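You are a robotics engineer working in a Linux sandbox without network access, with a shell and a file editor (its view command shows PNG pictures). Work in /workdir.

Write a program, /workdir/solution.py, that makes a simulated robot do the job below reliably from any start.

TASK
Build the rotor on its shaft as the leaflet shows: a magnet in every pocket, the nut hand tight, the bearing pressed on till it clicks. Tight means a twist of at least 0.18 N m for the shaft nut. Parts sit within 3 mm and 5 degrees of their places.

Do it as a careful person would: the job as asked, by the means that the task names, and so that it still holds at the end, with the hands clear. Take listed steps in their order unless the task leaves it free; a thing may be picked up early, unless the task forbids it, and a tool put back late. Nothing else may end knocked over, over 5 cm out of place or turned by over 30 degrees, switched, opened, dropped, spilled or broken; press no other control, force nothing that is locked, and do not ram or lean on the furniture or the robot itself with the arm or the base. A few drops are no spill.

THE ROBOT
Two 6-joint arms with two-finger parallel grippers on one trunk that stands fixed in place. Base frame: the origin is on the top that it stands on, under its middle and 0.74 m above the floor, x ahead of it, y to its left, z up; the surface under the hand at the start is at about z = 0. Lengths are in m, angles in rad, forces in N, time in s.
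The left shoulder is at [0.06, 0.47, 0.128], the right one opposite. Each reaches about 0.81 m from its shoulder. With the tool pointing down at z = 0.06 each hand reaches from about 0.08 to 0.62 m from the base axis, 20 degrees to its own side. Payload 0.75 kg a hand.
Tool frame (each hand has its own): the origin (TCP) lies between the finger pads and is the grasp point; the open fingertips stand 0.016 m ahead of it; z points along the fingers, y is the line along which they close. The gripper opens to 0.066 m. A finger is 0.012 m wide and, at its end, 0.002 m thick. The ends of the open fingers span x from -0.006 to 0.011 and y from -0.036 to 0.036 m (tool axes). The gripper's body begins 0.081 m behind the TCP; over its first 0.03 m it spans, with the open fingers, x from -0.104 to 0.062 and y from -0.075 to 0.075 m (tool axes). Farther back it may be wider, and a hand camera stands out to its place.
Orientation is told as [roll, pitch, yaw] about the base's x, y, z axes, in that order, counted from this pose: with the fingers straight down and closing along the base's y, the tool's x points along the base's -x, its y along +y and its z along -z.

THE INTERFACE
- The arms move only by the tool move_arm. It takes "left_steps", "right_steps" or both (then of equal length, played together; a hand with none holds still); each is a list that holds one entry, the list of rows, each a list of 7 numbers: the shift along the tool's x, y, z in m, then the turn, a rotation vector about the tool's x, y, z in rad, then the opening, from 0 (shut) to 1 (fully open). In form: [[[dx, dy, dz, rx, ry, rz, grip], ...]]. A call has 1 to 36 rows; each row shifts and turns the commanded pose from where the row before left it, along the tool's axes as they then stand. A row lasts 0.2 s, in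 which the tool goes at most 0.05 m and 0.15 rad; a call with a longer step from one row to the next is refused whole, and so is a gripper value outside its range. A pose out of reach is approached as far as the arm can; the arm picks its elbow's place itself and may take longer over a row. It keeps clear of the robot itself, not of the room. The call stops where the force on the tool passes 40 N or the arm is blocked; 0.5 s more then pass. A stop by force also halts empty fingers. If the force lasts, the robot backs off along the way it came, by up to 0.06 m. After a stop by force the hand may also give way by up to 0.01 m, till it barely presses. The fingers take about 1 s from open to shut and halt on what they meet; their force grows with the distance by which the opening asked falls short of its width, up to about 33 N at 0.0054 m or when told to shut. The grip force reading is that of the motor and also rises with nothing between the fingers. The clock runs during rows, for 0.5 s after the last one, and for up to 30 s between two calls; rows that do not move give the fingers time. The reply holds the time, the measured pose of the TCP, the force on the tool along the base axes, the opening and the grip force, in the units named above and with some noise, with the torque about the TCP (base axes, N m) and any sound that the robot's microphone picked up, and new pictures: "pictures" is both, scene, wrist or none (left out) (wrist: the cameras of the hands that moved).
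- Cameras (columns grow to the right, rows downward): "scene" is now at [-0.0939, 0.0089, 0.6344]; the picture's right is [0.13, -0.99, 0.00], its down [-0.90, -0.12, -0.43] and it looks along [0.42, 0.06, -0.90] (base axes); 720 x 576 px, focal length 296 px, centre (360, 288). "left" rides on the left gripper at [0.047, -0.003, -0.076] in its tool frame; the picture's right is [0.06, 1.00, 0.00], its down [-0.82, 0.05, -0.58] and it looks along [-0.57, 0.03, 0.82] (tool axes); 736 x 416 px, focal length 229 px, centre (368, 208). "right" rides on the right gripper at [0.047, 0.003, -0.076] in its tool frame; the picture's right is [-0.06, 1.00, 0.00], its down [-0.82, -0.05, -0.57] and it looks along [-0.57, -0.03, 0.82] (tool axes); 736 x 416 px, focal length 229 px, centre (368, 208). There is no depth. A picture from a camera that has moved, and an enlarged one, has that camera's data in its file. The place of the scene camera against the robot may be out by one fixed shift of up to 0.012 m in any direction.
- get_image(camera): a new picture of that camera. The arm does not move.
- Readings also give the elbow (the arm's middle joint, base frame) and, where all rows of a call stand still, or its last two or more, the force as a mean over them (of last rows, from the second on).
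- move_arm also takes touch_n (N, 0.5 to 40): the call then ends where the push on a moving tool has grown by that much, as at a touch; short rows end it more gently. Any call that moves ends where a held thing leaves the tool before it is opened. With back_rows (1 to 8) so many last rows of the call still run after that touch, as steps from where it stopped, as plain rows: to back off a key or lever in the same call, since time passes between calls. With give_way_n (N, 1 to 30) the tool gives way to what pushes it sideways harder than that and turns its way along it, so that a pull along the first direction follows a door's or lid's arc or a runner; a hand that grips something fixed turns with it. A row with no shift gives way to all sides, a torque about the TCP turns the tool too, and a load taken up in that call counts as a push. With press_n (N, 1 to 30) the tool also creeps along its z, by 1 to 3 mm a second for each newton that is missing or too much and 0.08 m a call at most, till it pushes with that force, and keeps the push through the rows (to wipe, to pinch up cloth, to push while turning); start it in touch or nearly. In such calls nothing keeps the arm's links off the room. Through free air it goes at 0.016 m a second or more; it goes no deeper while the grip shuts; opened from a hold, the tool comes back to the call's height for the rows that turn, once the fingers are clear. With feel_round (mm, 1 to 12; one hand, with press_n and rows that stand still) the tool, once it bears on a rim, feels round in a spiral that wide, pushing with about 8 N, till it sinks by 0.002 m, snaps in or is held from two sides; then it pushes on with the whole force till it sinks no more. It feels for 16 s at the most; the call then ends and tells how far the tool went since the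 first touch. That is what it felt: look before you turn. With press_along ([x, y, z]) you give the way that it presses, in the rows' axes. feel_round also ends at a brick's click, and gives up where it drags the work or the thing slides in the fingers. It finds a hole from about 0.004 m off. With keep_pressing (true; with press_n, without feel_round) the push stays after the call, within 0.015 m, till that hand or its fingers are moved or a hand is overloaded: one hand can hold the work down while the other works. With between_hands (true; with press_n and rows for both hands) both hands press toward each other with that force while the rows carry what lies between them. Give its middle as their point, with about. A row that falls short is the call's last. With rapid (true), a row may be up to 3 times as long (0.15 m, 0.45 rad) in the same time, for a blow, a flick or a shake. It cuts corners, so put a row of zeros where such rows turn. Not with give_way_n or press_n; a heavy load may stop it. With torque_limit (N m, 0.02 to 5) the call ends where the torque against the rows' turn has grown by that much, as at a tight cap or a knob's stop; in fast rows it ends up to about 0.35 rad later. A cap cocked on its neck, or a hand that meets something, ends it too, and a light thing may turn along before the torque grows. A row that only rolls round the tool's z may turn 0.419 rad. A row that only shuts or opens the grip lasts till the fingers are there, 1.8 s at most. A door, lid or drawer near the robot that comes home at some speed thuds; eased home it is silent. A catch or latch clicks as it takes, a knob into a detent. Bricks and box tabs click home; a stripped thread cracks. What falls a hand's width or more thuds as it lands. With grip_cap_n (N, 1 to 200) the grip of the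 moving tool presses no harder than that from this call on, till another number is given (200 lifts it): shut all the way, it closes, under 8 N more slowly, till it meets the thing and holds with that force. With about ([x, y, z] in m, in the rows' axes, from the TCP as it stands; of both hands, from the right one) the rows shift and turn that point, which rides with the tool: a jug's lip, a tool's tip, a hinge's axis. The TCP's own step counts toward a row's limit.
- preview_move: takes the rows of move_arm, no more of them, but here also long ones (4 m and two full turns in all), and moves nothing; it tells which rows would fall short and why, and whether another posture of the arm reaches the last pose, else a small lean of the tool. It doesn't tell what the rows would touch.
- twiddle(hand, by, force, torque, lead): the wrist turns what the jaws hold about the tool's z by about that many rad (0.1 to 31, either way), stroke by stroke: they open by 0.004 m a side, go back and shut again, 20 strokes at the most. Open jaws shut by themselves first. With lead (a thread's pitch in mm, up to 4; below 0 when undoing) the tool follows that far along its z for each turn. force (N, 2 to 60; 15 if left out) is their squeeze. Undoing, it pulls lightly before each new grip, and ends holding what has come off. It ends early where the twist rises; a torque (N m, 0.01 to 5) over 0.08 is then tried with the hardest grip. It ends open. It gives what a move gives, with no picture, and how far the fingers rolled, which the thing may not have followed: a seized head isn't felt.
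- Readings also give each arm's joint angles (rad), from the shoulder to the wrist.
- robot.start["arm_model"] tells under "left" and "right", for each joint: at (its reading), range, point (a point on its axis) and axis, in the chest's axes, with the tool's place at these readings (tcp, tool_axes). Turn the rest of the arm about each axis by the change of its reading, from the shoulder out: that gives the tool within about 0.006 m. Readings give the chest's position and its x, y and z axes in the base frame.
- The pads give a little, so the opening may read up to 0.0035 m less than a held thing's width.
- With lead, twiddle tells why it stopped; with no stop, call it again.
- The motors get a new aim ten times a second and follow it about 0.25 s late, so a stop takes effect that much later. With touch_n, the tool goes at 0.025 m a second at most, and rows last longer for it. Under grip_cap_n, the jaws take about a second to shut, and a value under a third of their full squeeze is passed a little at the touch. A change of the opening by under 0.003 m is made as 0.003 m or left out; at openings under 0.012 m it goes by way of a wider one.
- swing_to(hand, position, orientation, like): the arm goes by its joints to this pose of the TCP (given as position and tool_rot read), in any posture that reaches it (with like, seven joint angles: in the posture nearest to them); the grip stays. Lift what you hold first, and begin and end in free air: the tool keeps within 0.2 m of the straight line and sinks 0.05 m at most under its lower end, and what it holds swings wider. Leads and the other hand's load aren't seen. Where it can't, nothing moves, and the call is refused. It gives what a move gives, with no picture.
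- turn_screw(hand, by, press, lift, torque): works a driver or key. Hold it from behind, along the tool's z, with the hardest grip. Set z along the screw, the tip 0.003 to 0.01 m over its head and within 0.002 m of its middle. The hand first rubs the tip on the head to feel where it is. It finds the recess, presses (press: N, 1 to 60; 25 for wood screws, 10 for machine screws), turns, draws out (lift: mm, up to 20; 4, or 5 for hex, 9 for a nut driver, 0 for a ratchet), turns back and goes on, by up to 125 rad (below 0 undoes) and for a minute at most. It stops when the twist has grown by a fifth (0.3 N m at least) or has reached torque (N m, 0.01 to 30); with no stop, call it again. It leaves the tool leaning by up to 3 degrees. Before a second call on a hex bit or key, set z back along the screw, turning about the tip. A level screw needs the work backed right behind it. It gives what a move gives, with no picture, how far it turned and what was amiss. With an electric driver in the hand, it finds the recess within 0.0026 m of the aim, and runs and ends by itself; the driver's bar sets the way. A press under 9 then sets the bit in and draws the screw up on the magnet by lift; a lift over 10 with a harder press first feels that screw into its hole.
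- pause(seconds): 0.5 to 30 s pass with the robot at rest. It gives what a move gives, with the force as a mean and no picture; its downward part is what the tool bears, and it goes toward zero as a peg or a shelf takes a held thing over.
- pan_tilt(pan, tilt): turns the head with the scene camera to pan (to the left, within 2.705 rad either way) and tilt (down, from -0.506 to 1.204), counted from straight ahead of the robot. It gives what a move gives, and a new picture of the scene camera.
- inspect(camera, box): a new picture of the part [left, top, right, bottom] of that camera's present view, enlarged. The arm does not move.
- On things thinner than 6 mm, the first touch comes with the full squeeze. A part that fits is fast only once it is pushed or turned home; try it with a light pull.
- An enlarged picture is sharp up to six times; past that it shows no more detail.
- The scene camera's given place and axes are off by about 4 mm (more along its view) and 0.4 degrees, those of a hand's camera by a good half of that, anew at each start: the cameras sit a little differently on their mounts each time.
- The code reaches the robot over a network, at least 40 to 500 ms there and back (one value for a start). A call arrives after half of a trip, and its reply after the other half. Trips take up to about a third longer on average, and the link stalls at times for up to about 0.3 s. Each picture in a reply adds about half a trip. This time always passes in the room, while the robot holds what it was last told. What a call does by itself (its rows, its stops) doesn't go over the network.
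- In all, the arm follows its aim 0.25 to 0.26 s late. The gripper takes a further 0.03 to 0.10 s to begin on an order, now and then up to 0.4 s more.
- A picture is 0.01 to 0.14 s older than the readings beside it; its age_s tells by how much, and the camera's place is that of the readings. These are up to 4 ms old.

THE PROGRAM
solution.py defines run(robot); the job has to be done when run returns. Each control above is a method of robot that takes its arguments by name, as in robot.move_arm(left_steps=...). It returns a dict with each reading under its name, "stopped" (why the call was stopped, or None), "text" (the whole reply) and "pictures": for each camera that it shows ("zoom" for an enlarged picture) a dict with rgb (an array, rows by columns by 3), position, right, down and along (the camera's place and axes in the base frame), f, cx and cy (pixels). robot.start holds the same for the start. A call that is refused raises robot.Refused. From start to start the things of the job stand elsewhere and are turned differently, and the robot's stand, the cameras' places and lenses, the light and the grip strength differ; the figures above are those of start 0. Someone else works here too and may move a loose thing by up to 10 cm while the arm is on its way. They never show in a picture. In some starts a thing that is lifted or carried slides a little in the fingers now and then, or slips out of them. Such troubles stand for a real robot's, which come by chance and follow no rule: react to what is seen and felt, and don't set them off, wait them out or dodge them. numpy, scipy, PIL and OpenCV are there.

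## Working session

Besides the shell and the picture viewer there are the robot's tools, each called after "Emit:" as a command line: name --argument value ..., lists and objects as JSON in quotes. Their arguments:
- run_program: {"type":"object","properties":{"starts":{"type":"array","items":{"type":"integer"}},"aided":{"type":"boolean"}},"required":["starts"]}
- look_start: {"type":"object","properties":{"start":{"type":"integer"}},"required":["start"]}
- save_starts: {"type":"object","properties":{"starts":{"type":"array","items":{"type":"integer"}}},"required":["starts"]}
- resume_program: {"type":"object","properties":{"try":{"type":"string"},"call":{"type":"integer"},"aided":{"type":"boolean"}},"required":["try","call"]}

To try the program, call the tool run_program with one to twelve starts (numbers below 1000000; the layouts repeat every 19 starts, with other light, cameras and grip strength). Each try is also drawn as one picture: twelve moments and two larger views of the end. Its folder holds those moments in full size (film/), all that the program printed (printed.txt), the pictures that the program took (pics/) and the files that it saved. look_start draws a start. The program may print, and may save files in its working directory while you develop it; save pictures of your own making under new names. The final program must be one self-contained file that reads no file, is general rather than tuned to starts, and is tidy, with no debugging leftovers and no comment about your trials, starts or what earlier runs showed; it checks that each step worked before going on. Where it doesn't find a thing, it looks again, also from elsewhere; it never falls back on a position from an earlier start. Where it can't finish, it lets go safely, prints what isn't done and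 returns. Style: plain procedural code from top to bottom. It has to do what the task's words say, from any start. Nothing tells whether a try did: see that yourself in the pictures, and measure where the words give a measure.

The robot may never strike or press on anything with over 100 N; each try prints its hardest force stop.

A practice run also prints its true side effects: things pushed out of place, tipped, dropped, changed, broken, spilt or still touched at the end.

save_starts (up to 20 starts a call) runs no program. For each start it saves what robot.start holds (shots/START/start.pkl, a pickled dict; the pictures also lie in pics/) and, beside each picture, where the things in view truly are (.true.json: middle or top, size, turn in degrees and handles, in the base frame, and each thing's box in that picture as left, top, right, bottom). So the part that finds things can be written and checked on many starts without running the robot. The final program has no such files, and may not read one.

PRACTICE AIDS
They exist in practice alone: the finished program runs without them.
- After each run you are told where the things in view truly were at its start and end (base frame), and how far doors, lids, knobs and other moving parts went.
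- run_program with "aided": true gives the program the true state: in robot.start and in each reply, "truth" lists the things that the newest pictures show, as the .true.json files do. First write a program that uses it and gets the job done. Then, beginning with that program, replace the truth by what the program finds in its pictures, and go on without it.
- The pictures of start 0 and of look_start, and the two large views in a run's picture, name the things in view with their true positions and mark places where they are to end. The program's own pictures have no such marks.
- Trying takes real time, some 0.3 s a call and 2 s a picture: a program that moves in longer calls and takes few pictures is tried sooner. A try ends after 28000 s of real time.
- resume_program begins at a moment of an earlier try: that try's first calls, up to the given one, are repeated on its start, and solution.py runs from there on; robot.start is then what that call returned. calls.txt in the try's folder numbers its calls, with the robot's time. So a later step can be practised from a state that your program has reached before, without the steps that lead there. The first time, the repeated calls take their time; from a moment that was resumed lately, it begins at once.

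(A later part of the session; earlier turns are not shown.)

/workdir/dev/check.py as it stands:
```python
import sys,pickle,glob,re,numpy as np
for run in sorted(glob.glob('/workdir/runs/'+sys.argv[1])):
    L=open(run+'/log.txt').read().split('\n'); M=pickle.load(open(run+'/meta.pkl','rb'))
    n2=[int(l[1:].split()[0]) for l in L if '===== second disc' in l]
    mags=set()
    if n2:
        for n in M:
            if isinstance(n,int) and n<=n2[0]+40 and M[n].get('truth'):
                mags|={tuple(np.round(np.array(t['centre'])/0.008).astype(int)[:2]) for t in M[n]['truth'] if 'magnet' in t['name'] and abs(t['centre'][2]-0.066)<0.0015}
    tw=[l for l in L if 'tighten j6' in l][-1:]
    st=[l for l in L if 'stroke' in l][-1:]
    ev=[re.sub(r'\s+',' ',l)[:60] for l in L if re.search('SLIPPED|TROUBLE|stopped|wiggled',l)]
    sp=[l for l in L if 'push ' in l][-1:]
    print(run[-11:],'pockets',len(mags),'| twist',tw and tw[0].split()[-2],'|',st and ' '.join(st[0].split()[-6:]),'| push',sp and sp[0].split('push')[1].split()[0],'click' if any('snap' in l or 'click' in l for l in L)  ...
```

Emit:
run_program --starts '[122,123,124,125,126,127,128,129,130,131,132,133]' --aided true

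```text
start 122: the program ran to its end; ended at 1206 s after 564 calls; force stops 0; side effects: none; picture: runs/052_start122/film.png
truly, at the start (base frame, m): lamination stack middle [0.316, 0.062, 0.016], turned 76.0 degrees; brass end disc middle [0.165, 0.092, 0.017], turned -120.0 degrees; brass end disc middle [0.165, 0.188, 0.017], turned -40.0 degrees; magnet blank middle [0.172, -0.19, 0.02], turned -90.0 degrees; magnet blank middle [0.172, -0.24, 0.02], turned -90.0 degrees; magnet blank middle [0.172, -0.29, 0.02], turned -90.0 degrees; magnet blank middle [0.228, -0.19, 0.02], turned -90.0 degrees; magnet blank middle [0.228, -0.24, 0.02], turned -90.0 degrees; magnet blank middle [0.228, -0.29, 0.02], turned -90.0 degrees; shaft nut middle [0.282, -0.114, 0.005], turned -85.0 degrees; rotor bearing middle [0.28, -0.017, 0.005], turned 103.0 degrees; clipboard middle [0.465, 0.41, 0.009], turned -95.0 degrees; rotor leaflet middle [0.477, -0.124, 0.133], turned -88.0 degrees
truly, at the end (base frame, m): lamination stack middle [0.2, -0.05, 0.066], turned -89.0 degrees; brass end disc middle [0.2, -0.05, 0.085], turned -89.0 degrees; brass end disc middle [0.2, -0.05, 0.047], turned -88.0 degrees; rotor bearing middle [0.2, -0.05, 0.104], turned 43.0 degrees; clipboard middle [0.465, 0.41, 0.009], turned -95.0 degrees; rotor leaflet middle [0.477, -0.124, 0.133], turned -88.0 degrees
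The nut is tightened with 0.37 N m.
The bearing is home, with a click.

start 123: the program ran to its end; ended at 1132 s after 607 calls; force stops 0; side effects: none; picture: runs/052_start123/film.png
truly, at the start (base frame, m): lamination stack middle [0.206, 0.169, 0.016], turned 52.0 degrees; brass end disc middle [0.115, 0.092, 0.017], turned -120.0 degrees; brass end disc middle [0.115, 0.188, 0.017], turned -40.0 degrees; magnet blank middle [0.122, -0.19, 0.02], turned -90.0 degrees; magnet blank middle [0.122, -0.24, 0.02], turned -90.0 degrees; magnet blank middle [0.122, -0.29, 0.02], turned -90.0 degrees; magnet blank middle [0.178, -0.19, 0.02], turned -90.0 degrees; magnet blank middle [0.178, -0.24, 0.02], turned -90.0 degrees; magnet blank middle [0.178, -0.29, 0.02], turned -90.0 degrees; shaft nut middle [0.259, -0.305, 0.005], turned -159.0 degrees; rotor bearing middle [0.217, 0.019, 0.005], turned 178.0 degrees; clipboard middle [0.415, 0.41, 0.009], turned -95.0 degrees; rotor leaflet middle [0.412, -0.137, 0.133], turned -83.0 degrees
truly, at the end (base frame, m): lamination stack middle [0.15, -0.05, 0.066], turned -91.0 degrees; brass end disc middle [0.15, -0.05, 0.085], turned -92.0 degrees; brass end disc middle [0.15, -0.05, 0.047], turned -91.0 degrees; magnet blank middle [0.132, -0.06, 0.066], turned -61.0 degrees; magnet blank middle [0.168, -0.06, 0.066], turned 60.0 degrees; magnet blank middle [0.133, -0.039, 0.066], turned -121.0 degrees; magnet blank middle [0.15, -0.07, 0.066], turned -1.0 degrees; magnet blank middle [0.168, -0.04, 0.066], turned -61.0 degrees; magnet blank middle [0.151, -0.029, 0.066], turned -1.0 degrees; shaft nut middle [0.15, -0.05, 0.092], turned 44.0 degrees; rotor bearing middle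 [0.15, -0.05, 0.104], turned -121.0 degrees; clipboard middle [0.415, 0.41, 0.009], turned -95.0 degrees; rotor leaflet middle [0.412, -0.137, 0.133], turned -83.0 degrees
The nut is tightened with 0.35 N m.
The bearing is home, with a click.

start 124: the program ran to its end; ended at 1185 s after 742 calls; force stops 0; side effects: none; picture: runs/052_start124/film.png
truly, at the start (base frame, m): lamination stack middle [0.217, 0.071, 0.016], turned -43.0 degrees; brass end disc middle [0.115, 0.092, 0.017], turned -120.0 degrees; brass end disc middle [0.115, 0.188, 0.017], turned -40.0 degrees; magnet blank middle [0.122, -0.19, 0.02], turned -90.0 degrees; magnet blank middle [0.122, -0.24, 0.02], turned -90.0 degrees; magnet blank middle [0.122, -0.29, 0.02], turned -90.0 degrees; magnet blank middle [0.178, -0.19, 0.02], turned -90.0 degrees; magnet blank middle [0.178, -0.24, 0.02], turned -90.0 degrees; magnet blank middle [0.178, -0.29, 0.02], turned -90.0 degrees; shaft nut middle [0.232, -0.106, 0.005], turned 83.0 degrees; rotor bearing middle [0.063, -0.128, 0.005], turned 157.0 degrees; clipboard middle [0.415, 0.41, 0.009], turned -95.0 degrees
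truly, at the end (base frame, m): lamination stack middle [0.15, -0.05, 0.066], turned -91.0 degrees; brass end disc middle [0.15, -0.05, 0.047], turned -91.0 degrees; brass end disc middle [0.15, -0.05, 0.085], turned -90.0 degrees; rotor bearing middle [0.15, -0.05, 0.104], turned 46.0 degrees; clipboard middle [0.415, 0.41, 0.009], turned -95.0 degrees
The nut is tightened with 0.33 N m.
The bearing is home, with a click.

start 125: the program ran to its end; ended at 995 s after 572 calls; force stops 0; side effects: none; picture: runs/052_start125/film.png
truly, at the start (base frame, m): lamination stack middle [0.322, 0.172, 0.016], turned 25.0 degrees; brass end disc middle [0.213, 0.141, 0.017], turned -123.0 degrees; brass end disc middle [0.215, 0.238, 0.017], turned -40.0 degrees; magnet blank middle [0.222, -0.14, 0.02], turned -90.0 degrees; magnet blank middle [0.222, -0.19, 0.02], turned -90.0 degrees; magnet blank middle [0.222, -0.24, 0.02], turned -90.0 degrees; magnet blank middle [0.278, -0.14, 0.02], turned -90.0 degrees; magnet blank middle [0.278, -0.19, 0.02], turned -90.0 degrees; magnet blank middle [0.278, -0.24, 0.02], turned -90.0 degrees; shaft nut middle [0.411, -0.149, 0.005], turned 109.0 degrees; rotor bearing middle [0.058, -0.182, 0.005], turned 168.0 degrees; rotor leaflet middle [0.558, 0.004, 0.133], turned -89.0 degrees
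truly, at the end (base frame, m): lamination stack middle [0.25, 0.0, 0.066], turned -93.0 degrees; brass end disc middle [0.25, 0.0, 0.085], turned -88.0 degrees; brass end disc middle [0.25, 0.0, 0.047], turned -90.0 degrees; rotor bearing middle [0.25, 0.0, 0.104], turned 119.0 degrees; clipboard middle [0.515, 0.46, 0.009], turned -95.0 degrees
The nut is tightened with 0.38 N m.
The bearing is home, with a click.

start 126: the program ran to its end; ended at 957 s after 620 calls; force stops 0; side effects: none; picture: runs/052_start126/film.png
truly, at the start (base frame, m): lamination stack middle [0.173, 0.155, 0.016], turned -168.0 degrees; brass end disc middle [0.065, 0.142, 0.017], turned -120.0 degrees; brass end disc middle [0.065, 0.24, 0.017], turned -40.0 degrees; magnet blank middle [0.072, -0.14, 0.02], turned -90.0 degrees; magnet blank middle [0.072, -0.19, 0.02], turned -90.0 degrees; magnet blank middle [0.072, -0.24, 0.02], turned -90.0 degrees; magnet blank middle [0.128, -0.14, 0.02], turned -90.0 degrees; magnet blank middle [0.128, -0.19, 0.02], turned -90.0 degrees; magnet blank middle [0.128, -0.24, 0.02], turned -90.0 degrees; shaft nut middle [0.002, 0.114, 0.005], turned 83.0 degrees; rotor bearing middle [0.241, -0.244, 0.005], turned -166.0 degrees; clipboard middle [0.365, 0.46, 0.009], turned -95.0 degrees; rotor leaflet middle [0.381, 0.015, 0.133], turned -86.0 degrees
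truly, at the end (base frame, m): lamination stack middle [0.1, 0.0, 0.066], turned -91.0 degrees; brass end disc middle [0.1, 0.0, 0.047], turned -91.0 degrees; brass end disc middle [0.1, 0.0, 0.085], turned -90.0 degrees; rotor bearing middle [0.1, 0.0, 0.104], turned 107.0 degrees; clipboard middle [0.365, 0.46, 0.009], turned -95.0 degrees
The nut is tightened with 0.33 N m.
The bearing is home, with a click.

start 127: the program ran to its end; ended at 837 s after 528 calls; force stops 0; side effects: none; picture: runs/052_start127/film.png
truly, at the start (base frame, m): lamination stack middle [0.207, 0.055, 0.016], turned 51.0 degrees; brass end disc middle [0.065, 0.092, 0.017], turned -120.0 degrees; brass end disc middle [0.065, 0.188, 0.017], turned -40.0 degrees; magnet blank middle [0.072, -0.19, 0.02], turned -90.0 degrees; magnet blank middle [0.072, -0.24, 0.02], turned -90.0 degrees; magnet blank middle [0.072, -0.29, 0.02], turned -90.0 degrees; magnet blank middle [0.128, -0.19, 0.02], turned -90.0 degrees; magnet blank middle [0.128, -0.24, 0.02], turned -90.0 degrees; magnet blank middle [0.128, -0.29, 0.02], turned -90.0 degrees; shaft nut middle [0.211, -0.283, 0.005], turned -143.0 degrees; rotor bearing middle [0.228, -0.351, 0.005], turned -149.0 degrees; clipboard middle [0.365, 0.41, 0.009], turned -95.0 degrees; rotor leaflet middle [0.408, -0.009, 0.133], turned -84.0 degrees
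truly, at the end (base frame, m): lamination stack middle [0.1, -0.05, 0.066], turned -91.0 degrees; brass end disc middle [0.1, -0.05, 0.047], turned -91.0 degrees; brass end disc middle [0.1, -0.05, 0.085], turned -91.0 degrees; rotor bearing middle [0.1, -0.05, 0.104], turned 102.0 degrees; clipboard middle [0.365, 0.41, 0.009], turned -95.0 degrees
The nut is tightened with 0.42 N m.
The bearing is home, with a click.

start 128: the program ran to its end; ended at 1319 s after 708 calls; force stops 0; side effects: none; picture: runs/052_start128/film.png
truly, at the start (base frame, m): lamination stack middle [0.274, 0.128, 0.016], turned -19.0 degrees; brass end disc middle [0.165, 0.092, 0.017], turned -120.0 degrees; brass end disc middle [0.165, 0.188, 0.017], turned -40.0 degrees; magnet blank middle [0.172, -0.19, 0.02], turned -90.0 degrees; magnet blank middle [0.172, -0.24, 0.02], turned -90.0 degrees; magnet blank middle [0.172, -0.29, 0.02], turned -90.0 degrees; magnet blank middle [0.228, -0.19, 0.02], turned -90.0 degrees; magnet blank middle [0.228, -0.24, 0.02], turned -90.0 degrees; magnet blank middle [0.228, -0.29, 0.02], turned -90.0 degrees; shaft nut middle [0.14, 0.022, 0.005], turned -144.0 degrees; rotor bearing middle [0.335, -0.379, 0.005], turned -127.0 degrees; clipboard middle [0.465, 0.41, 0.009], turned -95.0 degrees; rotor leaflet middle [0.452, -0.073, 0.133], turned -95.0 degrees
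truly, at the end (base frame, m): lamination stack middle [0.2, -0.05, 0.066], turned -91.0 degrees; brass end disc middle [0.2, -0.05, 0.085], turned -91.0 degrees; brass end disc middle [0.2, -0.05, 0.047], turned -92.0 degrees; rotor bearing middle [0.2, -0.05, 0.104], turned -112.0 degrees; clipboard middle [0.465, 0.41, 0.009], turned -95.0 degrees; rotor leaflet middle [0.452, -0.073, 0.133], turned -95.0 degrees
The nut is tightened with 0.38 N m.
The bearing is home, with a click.

start 129: the program ran to its end; ended at 917 s after 580 calls; force stops 0; side effects: none; picture: runs/052_start129/film.png
truly, at the start (base frame, m): lamination stack middle [0.357, 0.018, 0.016], turned 147.0 degrees; brass end disc middle [0.215, 0.142, 0.017], turned -120.0 degrees; brass end disc middle [0.215, 0.238, 0.017], turned -40.0 degrees; magnet blank middle [0.222, -0.14, 0.02], turned -90.0 degrees; magnet blank middle [0.222, -0.19, 0.02], turned -90.0 degrees; magnet blank middle [0.222, -0.24, 0.02], turned -90.0 degrees; magnet blank middle [0.278, -0.14, 0.02], turned -90.0 degrees; magnet blank middle [0.278, -0.19, 0.02], turned -90.0 degrees; magnet blank middle [0.278, -0.24, 0.02], turned -90.0 degrees; shaft nut middle [0.368, -0.286, 0.005], turned 49.0 degrees; rotor bearing middle [0.119, -0.108, 0.005], turned 40.0 degrees; rotor leaflet middle [0.535, 0.067, 0.133], turned -95.0 degrees
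truly, at the end (base frame, m): lamination stack middle [0.25, 0.0, 0.066], turned -89.0 degrees; brass end disc middle [0.25, 0.0, 0.085], turned -91.0 degrees; brass end disc middle [0.25, 0.0, 0.047], turned -90.0 degrees; rotor bearing middle [0.25, 0.0, 0.104], turned 15.0 degrees; clipboard middle [0.515, 0.46, 0.009], turned -95.0 degrees
The nut is tightened with 0.39 N m.
The bearing is home, with a click.

start 130: the program ran to its end; ended at 1210 s after 634 calls; force stops 0; side effects: none; picture: runs/052_start130/film.png
truly, at the start (base frame, m): lamination stack middle [0.018, 0.264, 0.016], turned 97.0 degrees; brass end disc middle [0.114, 0.144, 0.017], turned -116.0 degrees; brass end disc middle [0.115, 0.238, 0.017], turned -40.0 degrees; magnet blank middle [0.122, -0.14, 0.02], turned -90.0 degrees; magnet blank middle [0.122, -0.19, 0.02], turned -90.0 degrees; magnet blank middle [0.122, -0.24, 0.02], turned -90.0 degrees; magnet blank middle [0.178, -0.14, 0.02], turned -90.0 degrees; magnet blank middle [0.178, -0.19, 0.02], turned -90.0 degrees; magnet blank middle [0.178, -0.24, 0.02], turned -90.0 degrees; shaft nut middle [0.206, 0.066, 0.005], turned 176.0 degrees; rotor bearing middle [0.247, -0.266, 0.005], turned 11.0 degrees; rotor leaflet middle [0.458, 0.04, 0.133], turned -103.0 degrees
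truly, at the end (base frame, m): lamination stack middle [0.15, 0.0, 0.066], turned -90.0 degrees; brass end disc middle [0.15, 0.0, 0.085], turned -91.0 degrees; brass end disc middle [0.15, 0.0, 0.047], turned -90.0 degrees; rotor bearing middle [0.15, 0.0, 0.104], turned -59.0 degrees; clipboard middle [0.415, 0.46, 0.009], turned -95.0 degrees
The nut is tightened with 0.34 N m.
The bearing is home, with a click.

start 131: the program ran to its end; ended at 1225 s after 679 calls; force stops 1, the hardest at 40 N; side effects: none; picture: runs/052_start131/film.png
truly, at the start (base frame, m): lamination stack middle [0.283, 0.265, 0.016], turned 147.0 degrees; brass end disc middle [0.165, 0.142, 0.017], turned -120.0 degrees; brass end disc middle [0.165, 0.238, 0.017], turned -40.0 degrees; magnet blank middle [0.172, -0.14, 0.02], turned -90.0 degrees; magnet blank middle [0.172, -0.19, 0.02], turned -90.0 degrees; magnet blank middle [0.172, -0.24, 0.02], turned -90.0 degrees; magnet blank middle [0.228, -0.14, 0.02], turned -90.0 degrees; magnet blank middle [0.228, -0.19, 0.02], turned -90.0 degrees; magnet blank middle [0.228, -0.24, 0.02], turned -90.0 degrees; shaft nut middle [0.272, 0.032, 0.005], turned 125.0 degrees; rotor bearing middle [0.019, -0.109, 0.005], turned -141.0 degrees; rotor leaflet middle [0.449, -0.125, 0.133], turned -97.0 degrees
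truly, at the end (base frame, m): lamination stack middle [0.2, 0.0, 0.066], turned -90.0 degrees; brass end disc middle [0.2, 0.0, 0.047], turned -90.0 degrees; brass end disc middle [0.2, 0.0, 0.085], turned -92.0 degrees; shaft nut middle [0.2, 0.0, 0.092], turned 38.0 degrees; rotor bearing middle [0.2, 0.0, 0.104], turned 68.0 degrees; clipboard middle [0.465, 0.46, 0.009], turned -95.0 degrees; rotor leaflet middle [0.449, -0.125, 0.133], turned -97.0 degrees
The nut is tightened with 0.33 N m.
The bearing is home, with a click.

start 132: the program ran to its end; ended at 1353 s after 754 calls; force stops 0; side effects: none; picture: runs/052_start132/film.png
truly, at the start (base frame, m): lamination stack middle [0.262, 0.049, 0.016], turned 82.0 degrees; brass end disc middle [0.117, 0.142, 0.017], turned -106.0 degrees; brass end disc middle [0.115, 0.238, 0.017], turned -40.0 degrees; magnet blank middle [0.122, -0.14, 0.02], turned -90.0 degrees; magnet blank middle [0.122, -0.19, 0.02], turned -90.0 degrees; magnet blank middle [0.122, -0.24, 0.02], turned -90.0 degrees; magnet blank middle [0.178, -0.14, 0.02], turned -90.0 degrees; magnet blank middle [0.178, -0.19, 0.02], turned -90.0 degrees; magnet blank middle [0.178, -0.24, 0.02], turned -90.0 degrees; shaft nut middle [-0.024, -0.243, 0.005], turned -52.0 degrees; rotor bearing middle [0.277, -0.251, 0.005], turned 83.0 degrees; clipboard middle [0.415, 0.46, 0.009], turned -95.0 degrees
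truly, at the end (base frame, m): lamination stack middle [0.15, 0.0, 0.066], turned -93.0 degrees; brass end disc middle [0.15, 0.0, 0.085], turned -91.0 degrees; rotor bearing middle [0.15, 0.0, 0.104], turned 43.0 degrees; clipboard middle [0.415, 0.46, 0.009], turned -95.0 degrees
The nut is tightened with 0.36 N m.
The bearing is home, with a click.

start 133: the program ran to its end; ended at 1004 s after 567 calls; force stops 0; side effects: none; picture: runs/052_start133/film.png
truly, at the start (base frame, m): lamination stack middle [0.351, 0.041, 0.016], turned 68.0 degrees; brass end disc middle [0.215, 0.142, 0.017], turned -120.0 degrees; brass end disc middle [0.215, 0.238, 0.017], turned -40.0 degrees; magnet blank middle [0.222, -0.14, 0.02], turned -90.0 degrees; magnet blank middle [0.222, -0.19, 0.02], turned -90.0 degrees; magnet blank middle [0.222, -0.24, 0.02], turned -90.0 degrees; magnet blank middle [0.278, -0.14, 0.02], turned -90.0 degrees; magnet blank middle [0.278, -0.19, 0.02], turned -90.0 degrees; magnet blank middle [0.278, -0.24, 0.02], turned -90.0 degrees; shaft nut middle [0.348, -0.096, 0.005], turned 174.0 degrees; rotor bearing middle [0.109, -0.245, 0.005], turned -10.0 degrees; rotor leaflet middle [0.521, 0.073, 0.133], turned -95.0 degrees
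truly, at the end (base frame, m): lamination stack middle [0.25, 0.0, 0.066], turned -92.0 degrees; brass end disc middle [0.25, 0.0, 0.085], turned -87.0 degrees; brass end disc middle [0.25, 0.0, 0.047], turned -91.0 degrees; shaft nut middle [0.25, 0.0, 0.092], turned 89.0 degrees; rotor bearing middle [0.25, 0.0, 0.104], turned -109.0 degrees; clipboard middle [0.515, 0.46, 0.009], turned -95.0 degrees
The nut is tightened with 0.35 N m.
The bearing is home, with a click.
```

```bash
cd /workdir; python3 dev/check.py '052_*'; grep -A1 RESYNC runs/052_*/log.txt | cut -c1-190 | head -70
```

```text
52_start122 pockets 6 | twist 0.37 | stroke 7 z 85.7 left 0.2 | push 14 click | slips 0 wig 11 looks 0 []
52_start123 pockets 6 | twist 0.35 | stroke 7 z 87.7 left 0.2 | push 14 click | slips 1 wig 8 looks 1 []
52_start124 pockets 6 | twist 0.33 | stroke 7 z 87.6 left 0.2 | push 14 click | slips 3 wig 7 looks 9 []
52_start125 pockets 6 | twist 0.38 | stroke 7 z 87.4 left 0.2 | push 14 click | slips 0 wig 9 looks 0 []
52_start126 pockets 6 | twist 0.33 | stroke 11 z 87.5 left 0.2 | push 14 click | slips 0 wig 4 looks 2 []
52_start127 pockets 6 | twist 0.42 | stroke 7 z 87.6 left 0.2 | push 14 click | slips 0 wig 2 looks 0 []
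52_start128 pockets 6 | twist 0.38 | stroke 7 z 85.9 left 0.1 | push 14 click | slips 3 wig 4 looks 3 []
52_start129 pockets 6 | twist 0.39 | stroke 7 z 87.5 left 0.2 | push 14 click | slips 0 wig 2 looks 2 []
52_start130 pockets 7 | twist 0.34 | stroke 7 z 87.3 left 0.2 | push 18 click | slips 0 wig 10 looks 0 []
52_start131 pockets 6 | twist 0.33 | stroke 7 z 87.9 left -0.3 | push 14 click | slips 0 wig 7 looks 2 []
52_start132 pockets 6 | twist 0.36 | stroke 7 z 87.3 left 0.1 | push 18 click | slips 3 wig 3 looks 6 []
52_start133 pockets 7 | twist 0.35 | stroke 7 z 87.5 left 0.2 | push 14 click | slips 0 wig 12 looks 0 []
runs/052_start123/log.txt:[532  1006s] RESYNC right [ 22.  -3.  -0. -21.   2.  22.] [ True False False False False False] [ 268.  -442.6  223.8   81.4  178.3] [ 8.  3. -0. -5. -1. 15.]
runs/052_start123/log.txt-[533  1008s]   anew [-1. -4. -0. -3. -1.  3.] [ 268.  -446.6  223.4    5.6  178.8]
--
runs/052_start124/log.txt:[ 96   142s] RESYNC left [ 27.  10. -25. -27.  11. -29.] [ True False False False False  True] [ 268.5  438.1  221.1 -146.7  177.5] [  8. -11. -14.  -5.   5. -12.]
runs/052_start124/log.txt-[ 97   143s]   anew [ -2.   1. -16.  -3.   4.   2.] [ 270.2  442.9  221.8 -131.3  178.9]
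--
runs/052_start124/log.txt:[157   231s] RESYNC left [ 20.   2. -13. -20.   4. -20.] [ True False False False False False] [ 270.7  440.7  224.2 -101.7  178.6] [  8. -14.  -7. -10.   2. -12.]
runs/052_start124/log.txt-[158   231s]   anew [ -4.  -2. -13.  -2.   3.  -5.] [271.2 444.1 223.3  -9.2 179.3]
--
runs/052_start124/log.txt:[741  1185s] RESYNC right [ 10. -23.   5. -20.  10.  33.] [False False False False False  True] [ 276.1 -438.4  217.   -88.4  178.8] [  8. -21.   4. -10.   5.  15.]
runs/052_start124/log.txt-[742  1185s]   anew [  2. -14.  -1.  -2.   4.   2.] [ 273.4 -440.5  217.5   24.7  179.2]
--
runs/052_start125/log.txt:[384   611s] RESYNC left [ 22.  -3.  -6. -17.   7. -24.] [ True False False False False False] [ 268.5  442.2  222.2 -114.1  178.8] [  8.   3. -10.  -7.   2. -15.]
runs/052_start125/log.txt-[385   612s]   anew [-4. -3. -7. -2.  3. -2.] [267.7 445.1 222.1 -25.2 179.5]
--
runs/052_start125/log.txt:[571   994s] RESYNC right [ 20. -34.  14. -18.  22.  38.] [ True False False False False  True] [ 277.1 -440.1  219.6  149.5  178.8] [  8. -12.   0.  -8.  13.  15.]
runs/052_start125/log.txt-[572   995s]   anew [  1. -13.   0.  -4.   5.   2.] [ 269.7 -445.1  219.7 -111.6  179.7]
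--
runs/052_start126/log.txt:[530   834s] RESYNC left [ 30.  39. -45. -21.  -1. -13.] [ True False False False False False] [258.4 440.9 217.2 161.2 177.8] [  8.   6. -22.   2.  -1.  -0.]
runs/052_start126/log.txt-[531   835s]   anew [ -2.   1. -16.  -4.  -3.  -1.] [267.7 443.6 218.2 110.6 178.5]
--
runs/052_start128/log.txt:[377   635s] RESYNC left [ 21.  10. -22. -17.   4. -19.] [ True False False False False False] [266.6 438.6 218.8 165.1 178. ] [  8.  -2.  -9.   3.   0. -13.]
runs/052_start128/log.txt-[378   636s]   anew [ -3.  -1. -17.  -2.   3.  -6.] [268.8 441.4 217.9 120.9 178.9]
--
runs/052_start129/log.txt:[369   520s] RESYNC left [ 22.  -5.  -5. -17.  13. -28.] [ True False False False False False] [ 269.   442.1  220.9 -160.4  178.9] [  8.   3. -14. -12.   7. -15.]
runs/052_start129/log.txt-[370   520s]   anew [ 1. -5. -7. -2.  6. -5.] [267.7 446.1 220.5  54.5 179.8]
--
runs/052_start129/log.txt:[507   820s] RESYNC right [ 17.  -9.  -7. -20.  15.  35.] [False False False False False  True] [ 275.5 -437.3  218.1 -146.1  178.4] [  8.  -7.  -2. -10.   7.  15.]
runs/052_start129/log.txt-[508   820s]   anew [ 6. -8. -7. -4.  1.  1.] [ 272.7 -438.5  218.2  -47.6  178.8]
--
runs/052_start130/log.txt:[  1     4s] RESYNC left [ 31.   6. -16. -19.   6. -32.] [ True False False False False  True] [ 266.8  443.3  217.  -169.7  178.7] [  8.   8. -12. -12.   5. -15.]
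runs/052_start130/log.txt-[  2     5s]   anew [ -3.  -1. -14.  -3.   3.   3.] [267.5 446.5 216.1  89.9 179.6]
runs/052_start130/log.txt:[  3     7s] RESYNC right [ 20. -12.  10.  -5.  -4.  21.] [ True False False False False False] [ 271.7 -443.6  221.1  136.5  179.7] [ 8. -1.  3.  0. -0. 13.]
runs/052_start130/log.txt-[  4     8s]   anew [ -0. -10.  -3.  -1.   0.   4.] [ 269.9 -445.2  217.6   -1.   179.8]
--
runs/052_start130/log.txt:[580  1124s] RESYNC left [ 26.  26. -36. -23.   4. -13.] [ True False False False False False] [262.6 442.5 218.3 163.7 178.7] [  8.   3. -19. -11.   2. -14.]
runs/052_start130/log.txt-[581  1125s]   anew [ -0.   1. -15.  -7.   0.  -5.] [268.8 445.6 218.8  69.3 179.3]
--
runs/052_start131/log.txt:[592  1082s] RESYNC left [ 29.  15. -29. -24.   2. -22.] [ True False False False False False] [ 263.3  442.6  220.5 -170.7  178.7] [  8.  15. -14. -13.   1.  -9.]
runs/052_start131/log.txt-[593  1083s]   anew [ -0.   1. -16.  -4.   3.  -5.] [267.8 446.5 221.4 -75.5 179.7]
--
runs/052_start132/log.txt:[222   351s] RESYNC right [ 20.   0. -22. -25.  20.  29.] [ True False False False False False] [ 268.  -436.8  216.8  165.5  177.8] [  8.   4.  -8. -12.   9.  13.]
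runs/052_start132/log.txt-[223   352s]   anew [  2.  -0. -15.  -7.   4.   8.] [ 266.8 -441.6  218.7 -164.2  178.9]
--
runs/052_start132/log.txt:[705  1281s] RESYNC right [ 11. -24.  21. -12.   2.  35.] [False False False False False  True] [ 272.7 -230.2  182.    61.3  178.5] [  7. -12.   6.  -4.   4.   9.]
runs/052_start132/log.txt-[706  1282s]   anew [  2. -18.  -2.  -1.   3.   1.] [ 268.2 -234.3  177.    33.1  179.7]
--
runs/052_start133/log.txt:[516   927s] RESYNC right [26.  6. -4.  3.  4. 43.] [ True False False False False  True] [ 123.9 -253.1  177.1   80.   179.1] [ 8.  6. -7.  5.  0. 14.]
runs/052_start133/log.txt-[517   928s]   anew [ 1.  4. -5.  2.  2.  1.] [ 123.2 -253.4  176.3   97.1  179.4]
```

```bash
cd /workdir; grep -E 'SLIPPED|fetch|put at|>>|TROUBLE' runs/052_*/log.txt | grep -v -E 'pan_tilt|snap' | cut -c1-230 | head -90
```

```text
runs/052_start122/log.txt:[503  1092s]    >> move_arm ['stopped in row 33 (right hand): the torque grew by the amount asked; the commanded pose is now the measured one']
runs/052_start123/log.txt:[498   947s]    >> move_arm ['stopped in row 13 (right hand): the torque grew by the amount asked; the commanded pose is now the measured one']
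runs/052_start123/log.txt:[527   995s]    >> move_arm ['heard: thud', 'stopped in row 7 (right hand): the held thing left the tool; the commanded pose is now the measured one']
runs/052_start123/log.txt:[527   995s] SLIPPED [222.3  21.6 173.4  31.2 179.1]
runs/052_start124/log.txt:[ 91   130s]    >> move_arm ['heard: thud', 'stopped in row 6 (left hand): the held thing left the tool; the commanded pose is now the measured one']
runs/052_start124/log.txt:[ 91   130s] SLIPPED [158.  -23.9 176.3 -67.3 179.8]
runs/052_start124/log.txt:[151   221s]    >> move_arm ['stopped in row 5 (left hand): the held thing left the tool; the commanded pose is now the measured one']
runs/052_start124/log.txt:[151   221s] SLIPPED [ 170.8  105.4  128.1 -177.7  179.7]
runs/052_start124/log.txt:[303   437s]    >> move_arm ['heard: thud', 'stopped in row 7 (right hand): the held thing left the tool; the commanded pose is now the measured one']
runs/052_start124/log.txt:[303   437s] SLIPPED [159.1 -65.9 172.5 -59.6 179.6]
runs/052_start124/log.txt:[364   533s] fetch right 0.031 [ 177.3 -138.5   15.3  158.   133. ] 24.6 True [  0.    0.    0.  -13.3   0.1]
runs/052_start124/log.txt:[382   565s] put at [273.9 -62.   15.6 -81.6 138. ] [272.  -48.    0.  106.7   0.1]
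runs/052_start124/log.txt:[679  1089s]    >> move_arm ['stopped in row 31 (right hand): the torque grew by the amount asked; the commanded pose is now the measured one']
runs/052_start125/log.txt:[495   884s]    >> move_arm ['stopped in row 28 (right hand): the torque grew by the amount asked; the commanded pose is now the measured one']
runs/052_start126/log.txt:[382   524s] put at [227.   48.1  18.2 179.9 179.4] [224.  48.   0. 120.   0.]
runs/052_start126/log.txt:[516   812s]    >> move_arm ['stopped in row 14 (left hand): the torque grew by the amount asked; the commanded pose is now the measured one']
runs/052_start127/log.txt:[463   748s]    >> move_arm ['stopped in row 20 (right hand): the torque grew by the amount asked; the commanded pose is now the measured one']
runs/052_start128/log.txt:[371   624s]    >> move_arm ['stopped in row 5 (left hand): the held thing left the tool; the commanded pose is now the measured one']
runs/052_start128/log.txt:[371   624s] SLIPPED [167.9  93.4 122.6 -76.1 179.6]
runs/052_start128/log.txt:[395   658s] fetch left 0.041 [137.6 115.   21.3   0.  180. ] 66.0 True [  0.    0.    0.  140.8   5.9]
runs/052_start128/log.txt:[412   693s] put at [  79.8   95.7   18.9 -142.8  163. ] [  80.2   95.8    2.8 -159.2    5.9]
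runs/052_start128/log.txt:[572  1080s]    >> move_arm ['stopped in row 34 (right hand): the torque grew by the amount asked; the commanded pose is now the measured one']
runs/052_start128/log.txt:[600  1128s]    >> move_arm ['stopped in row 6 (right hand): the held thing left the tool; the commanded pose is now the measured one']
runs/052_start128/log.txt:[600  1128s] SLIPPED [ 329.3 -389.7  148.1  140.   179.3]
runs/052_start128/log.txt:[637  1194s]    >> move_arm ['stopped in row 5 (right hand): the held thing left the tool; the commanded pose is now the measured one']
runs/052_start128/log.txt:[637  1194s] SLIPPED [ 236.8 -390.4  121.7   81.3  179.9]
runs/052_start129/log.txt:[475   770s]    >> move_arm ['stopped in row 33 (right hand): the torque grew by the amount asked; the commanded pose is now the measured one']
runs/052_start130/log.txt:[438   769s] put at [272.5  23.8  18.6  97.3 179.9] [272.  24.   0.  90.   0.]
runs/052_start130/log.txt:[564  1095s]    >> move_arm ['stopped in row 25 (left hand): the torque grew by the amount asked; the commanded pose is now the measured one']
runs/052_start131/log.txt:[399   655s] put at [104.4  71.9  17.7  74.7 179.8] [104.  72.   0.   0.   0.]
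runs/052_start131/log.txt:[500   826s]    >> move_arm ['stopped in row 11 (left hand): the force on the tool passed its limit at 40 N (the readings are from after the stop); the commanded pose is now the measured one']
runs/052_start131/log.txt:[577  1055s]    >> move_arm ['stopped in row 25 (left hand): the torque grew by the amount asked; the commanded pose is now the measured one']
runs/052_start131/log.txt:[610  1108s] put at [  82.7  -97.5   18.6 -129.1  179.4] [ 80. -96.   0.   0.   0.]
runs/052_start132/log.txt:[208   323s]    >> move_arm ['heard: thud', 'stopped in row 7 (right hand): the held thing left the tool; the commanded pose is now the measured one']
runs/052_start132/log.txt:[208   323s] SLIPPED [150.6  -1.  174.6 -92.4 179.4]
runs/052_start132/log.txt:[248   392s] fetch left -0.003 [155.4 -72.1  20.1   0.  180. ] 26.9 False [   0.     0.     0.  -102.4   67.5]
runs/052_start132/log.txt:[270   437s] put at [ 270.7   34.7   16.8 -100.   179.9] [ 271.9   33.2    3.9 -102.4   67.5]
runs/052_start132/log.txt:[291   480s] fetch left 0.037 [270.9  55.9  21.9 -94.1 133. ] 29.3 True [ 0.   0.   0.  83.6  0.2]
runs/052_start132/log.txt:[313   525s] put at [273.1  61.6  26.7  84.5 141.1] [272.   48.    0.  -96.4   0.2]
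runs/052_start132/log.txt:[481   814s]    >> move_arm ['stopped in row 6 (left hand): the held thing left the tool; the commanded pose is now the measured one']
runs/052_start132/log.txt:[481   814s] SLIPPED [109.2 151.2  54.9  28.7 179.4]
runs/052_start132/log.txt:[502   846s] fetch left 0.056 [103.8 154.2  29.5   0.  180. ] 66.0 True [ 0.   0.   0.  -0.   0.3]
runs/052_start132/log.txt:[520   880s] put at [ 273.7   45.1    9.6 -135.6  179.6] [272.   48.    0.1 150.    0.3]
runs/052_start132/log.txt:[523   890s]    >> move_arm ['stopped in row 7 (left hand): the held thing left the tool; the commanded pose is now the measured one']
runs/052_start132/log.txt:[523   890s] SLIPPED in fetch [ 272.9   46.3   57.  -126.5  179.7]
runs/052_start132/log.txt:[688  1253s]    >> move_arm ['stopped in row 18 (right hand): the torque grew by the amount asked; the commanded pose is now the measured one']
runs/052_start133/log.txt:[501   903s]    >> move_arm ['stopped in row 33 (right hand): the torque grew by the amount asked; the commanded pose is now the measured one']
```

```bash
cd /workdir; awk -F'[][ ]+' '{n=$2+0; if (n>=480 && n<=530) print}' runs/052_start131/log.txt | cut -c1-220
```

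```text
[483   795s]    over z 121.4 [-0.1 -1.7  1.4 -0.5 -0.1 -0. ] F [0.35, -1.69, 0.31] gap 23.1
[484   797s]    lower 96.5 z 116.5 [ 0.3 -0.5  1.  -0.3 -0.   0.1] F [-0.37, 0.7, 3.1] gap 23.1
[484   797s] reached 97.5
[488   802s] on shaft nut 0.85 0.87 [ 204.6    9.9   97.1 -179.9    0. ] TRUE [200   0 102] 180.0
[488   802s] ===== tightening the nut checkpoint 488
[488   802s] screw left [array([-165.,  165.]), array([-165.,  165.])]
[489   802s] on shaft nut 0.85 0.87 [ 204.5   10.1   96.4 -179.9    0. ] TRUE [200   0 102] 180.0
[491   812s]    glide z 148.9 [ 0.6 -1.   1.5 -0.2 -0.1  0.2] F [0.59, -1.5, 0.56] gap 36.1
[492   814s]    glide z 141.0 [-0.   0.4 -2.1  0.1  0.   0.2] F [0.93, -2.64, 0.7] gap 36.1
[493   815s]    glide z 139.4 [ 0.4  0.1  0.8 -0.2 -0.1  0.2] F [0.52, -2.14, 0.43] gap 36.1
[494   816s]    glide z 135.0 [0.1 0.4 0.8 0.1 0.1 0.2] F [-0.06, -0.3, 0.72] gap 36.1
[495   818s]    glide z 131.6 [-0.8 -1.2  1.8 -0.3 -0.2  0.1] F [0.53, -1.62, 1.07] gap 36.1
[496   819s]    glide z 125.3 [ 1.1  1.1 -0.  -0.  -0.1  0.1] F [-0.22, -0.53, 0.58] gap 36.1
[497   820s]    glide z 121.7 [ 1.5  0.6  0.8 -0.2 -0.1  0.1] F [0.42, -0.18, 1.07] gap 36.1
[498   822s]    glide z 116.2 [-0.3  0.3 -0.3 -0.2 -0.1  0.1] F [-0.12, 0.08, 1.15] gap 36.1
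[499   824s]    gripped z 115.2 [ 0.4 -0.  -1.3 -0.2 -0.1  0.1] F [0.19, 0.81, 3.14] gap 23.1
[500   826s]    >> move_arm ['stopped in row 11 (left hand): the force on the tool passed its limit at 40 N (the readings are from after the stop); the commanded pose is now the measured one']
[500   826s]    turned 69 twist 0.01 z 115.3 [   0.2   -0.1    1.9   -0.3    0.6 -163.7] F [-0.6, -0.2, 2.1] gap 23.1
[501   828s] tighten j6 -64.8 -0.04 0.0231
[502   830s] tighten j6 -63.0 0.0 0.0231
[503   831s] tighten j6 -61.5 0.02 0.0231
[504   833s] tighten j6 -59.5 0.0 0.0231
[505   839s]    turned 216 twist 0.06 z 114.6 [ 0.6 -0.3  1.3 -0.1 -0.   0.5] F [0.51, -1.59, 4.99] gap 23.1
[505   839s] stroke 0 z 95.5 left 8.1
[508   842s] on shaft nut 0.82 0.82 [ 204.     8.7   96.3 -170.5    0. ] TRUE [200   0 101] -111.0
[513   858s]    gripped z 117.2 [ 0.5 -0.4  1.6 -0.  -0.3 -0.1] F [-0.11, -0.32, -0.17] gap 23.1
[514   866s]    turned 265 twist 0.02 z 116.0 [ 0.8 -0.1  1.5 -0.2  0.1  0. ] F [0.38, -3.66, 0.0] gap 23.1
[515   868s]    turned 40 twist 0.04 z 115.8 [ 0.6 -0.3  1.4 -0.2 -0.2 -0. ] F [1.25, -2.69, -0.14] gap 23.1
[515   868s] stroke 1 z 94.6 left 6.8
[518   871s] on shaft nut 0.85 0.85 [ 204.3    8.6   95.  -175.1    0. ] TRUE [200   0 100] -55.0
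[523   886s]    gripped z 115.9 [ 0.2 -0.8  1.4 -0.1 -0.2  0.2] F [-1.07, 4.95, -0.1] gap 23.1
[524   894s]    turned 264 twist 0.02 z 114.8 [ 1.2 -0.2  1.3 -0.3  0.2  0.5] F [0.39, -3.53, 1.05] gap 23.1
[525   896s]    turned 40 twist 0.01 z 114.6 [ 0.8 -0.6  1.3 -0.2 -0.2  0.2] F [1.03, -2.74, -1.77] gap 23.1
[525   896s] stroke 2 z 93.5 left 5.5
[528   899s] on shaft nut 0.84 0.85 [ 204.1    8.7   93.9 -178.7    0. ] TRUE [200   0  98] 1.0
```

```bash
cd /workdir; grep -E 'pocket|=====|reached' runs/052_start130/log.txt | cut -c1-150 | head -40;  grep -E 'pocket|=====|reached' runs/052_start133/log.txt | cut -c1-150 | head -40
```

```text
[ 32    57s] ===== first disc checkpoint 32
[ 75   132s] reached 44.8
[ 79   138s] ===== stack checkpoint 79
[122   216s] reached 50.1
[126   222s] ===== magnet 1 checkpoint 126
[158   279s] reached 81.6
[171   302s] reached 81.3
[186   329s] reached 70.6
[190   335s] pocket 171 157 0.77 0.37 1
[190   335s] ===== magnet 2 checkpoint 190
[222   390s] reached 69.9
[226   395s] pocket 246 186 0.79 0.40 2
[226   395s] ===== magnet 3 checkpoint 226
[259   454s] reached 72.4
[263   460s] pocket 167 174 0.71 0.34 1
[263   460s] ===== magnet 4 checkpoint 263
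[294   512s] reached 81.4
[305   529s] reached 72.7
[309   534s] pocket 151 163 0.73 0.38 1
[309   534s] ===== magnet 5 checkpoint 309
[339   586s] reached 69.8
[343   592s] pocket 242 191 0.66 0.65 1
[343   592s] ===== magnet 6 checkpoint 343
[373   644s] reached 68.1
[377   650s] pocket 185 173 0.71 0.39 1
[377   650s] ===== second disc checkpoint 377
[414   724s] reached 82.7
[418   729s] ===== nut checkpoint 418
[480   850s] reached 96.7
[484   855s] ===== tightening the nut checkpoint 484
[578  1118s] ===== bearing checkpoint 578
[610  1171s] reached 99.6
[614  1177s] ===== pressing the bearing checkpoint 614
[ 28    48s] ===== first disc checkpoint 28
[ 71   126s] reached 44.7
[ 75   132s] ===== stack checkpoint 75
[120   214s] reached 50.4
[124   220s] ===== magnet 1 checkpoint 124
[153   263s] reached 69.3
[157   268s] pocket 166 149 0.77 0.38 1
[157   268s] ===== magnet 2 checkpoint 157
[189   317s] reached 81.7
[203   339s] reached 74.1
[207   344s] pocket 248 178 0.76 0.43 1
[207   344s] ===== magnet 3 checkpoint 207
[237   389s] reached 71.8
[241   394s] pocket 212 180 0.81 0.40 2
[241   394s] ===== magnet 4 checkpoint 241
[274   444s] reached 71.4
[278   448s] pocket 152 157 0.66 0.35 2
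[278   448s] ===== magnet 5 checkpoint 278
[306   496s] reached 79.0
[316   514s] reached 73.9
[320   518s] pocket 174 178 0.76 0.39 0
[320   518s] ===== magnet 6 checkpoint 320
[352   567s] reached 73.6
[356   572s] pocket 171 156 0.72 0.39 0
[356   572s] ===== second disc checkpoint 356
[388   620s] reached 83.0
[392   626s] ===== nut checkpoint 392
[421   677s] reached 96.4
[425   681s] ===== tightening the nut checkpoint 425
[514   922s] ===== bearing checkpoint 514
[542   969s] reached 101.3
[546   973s] ===== pressing the bearing checkpoint 546
```

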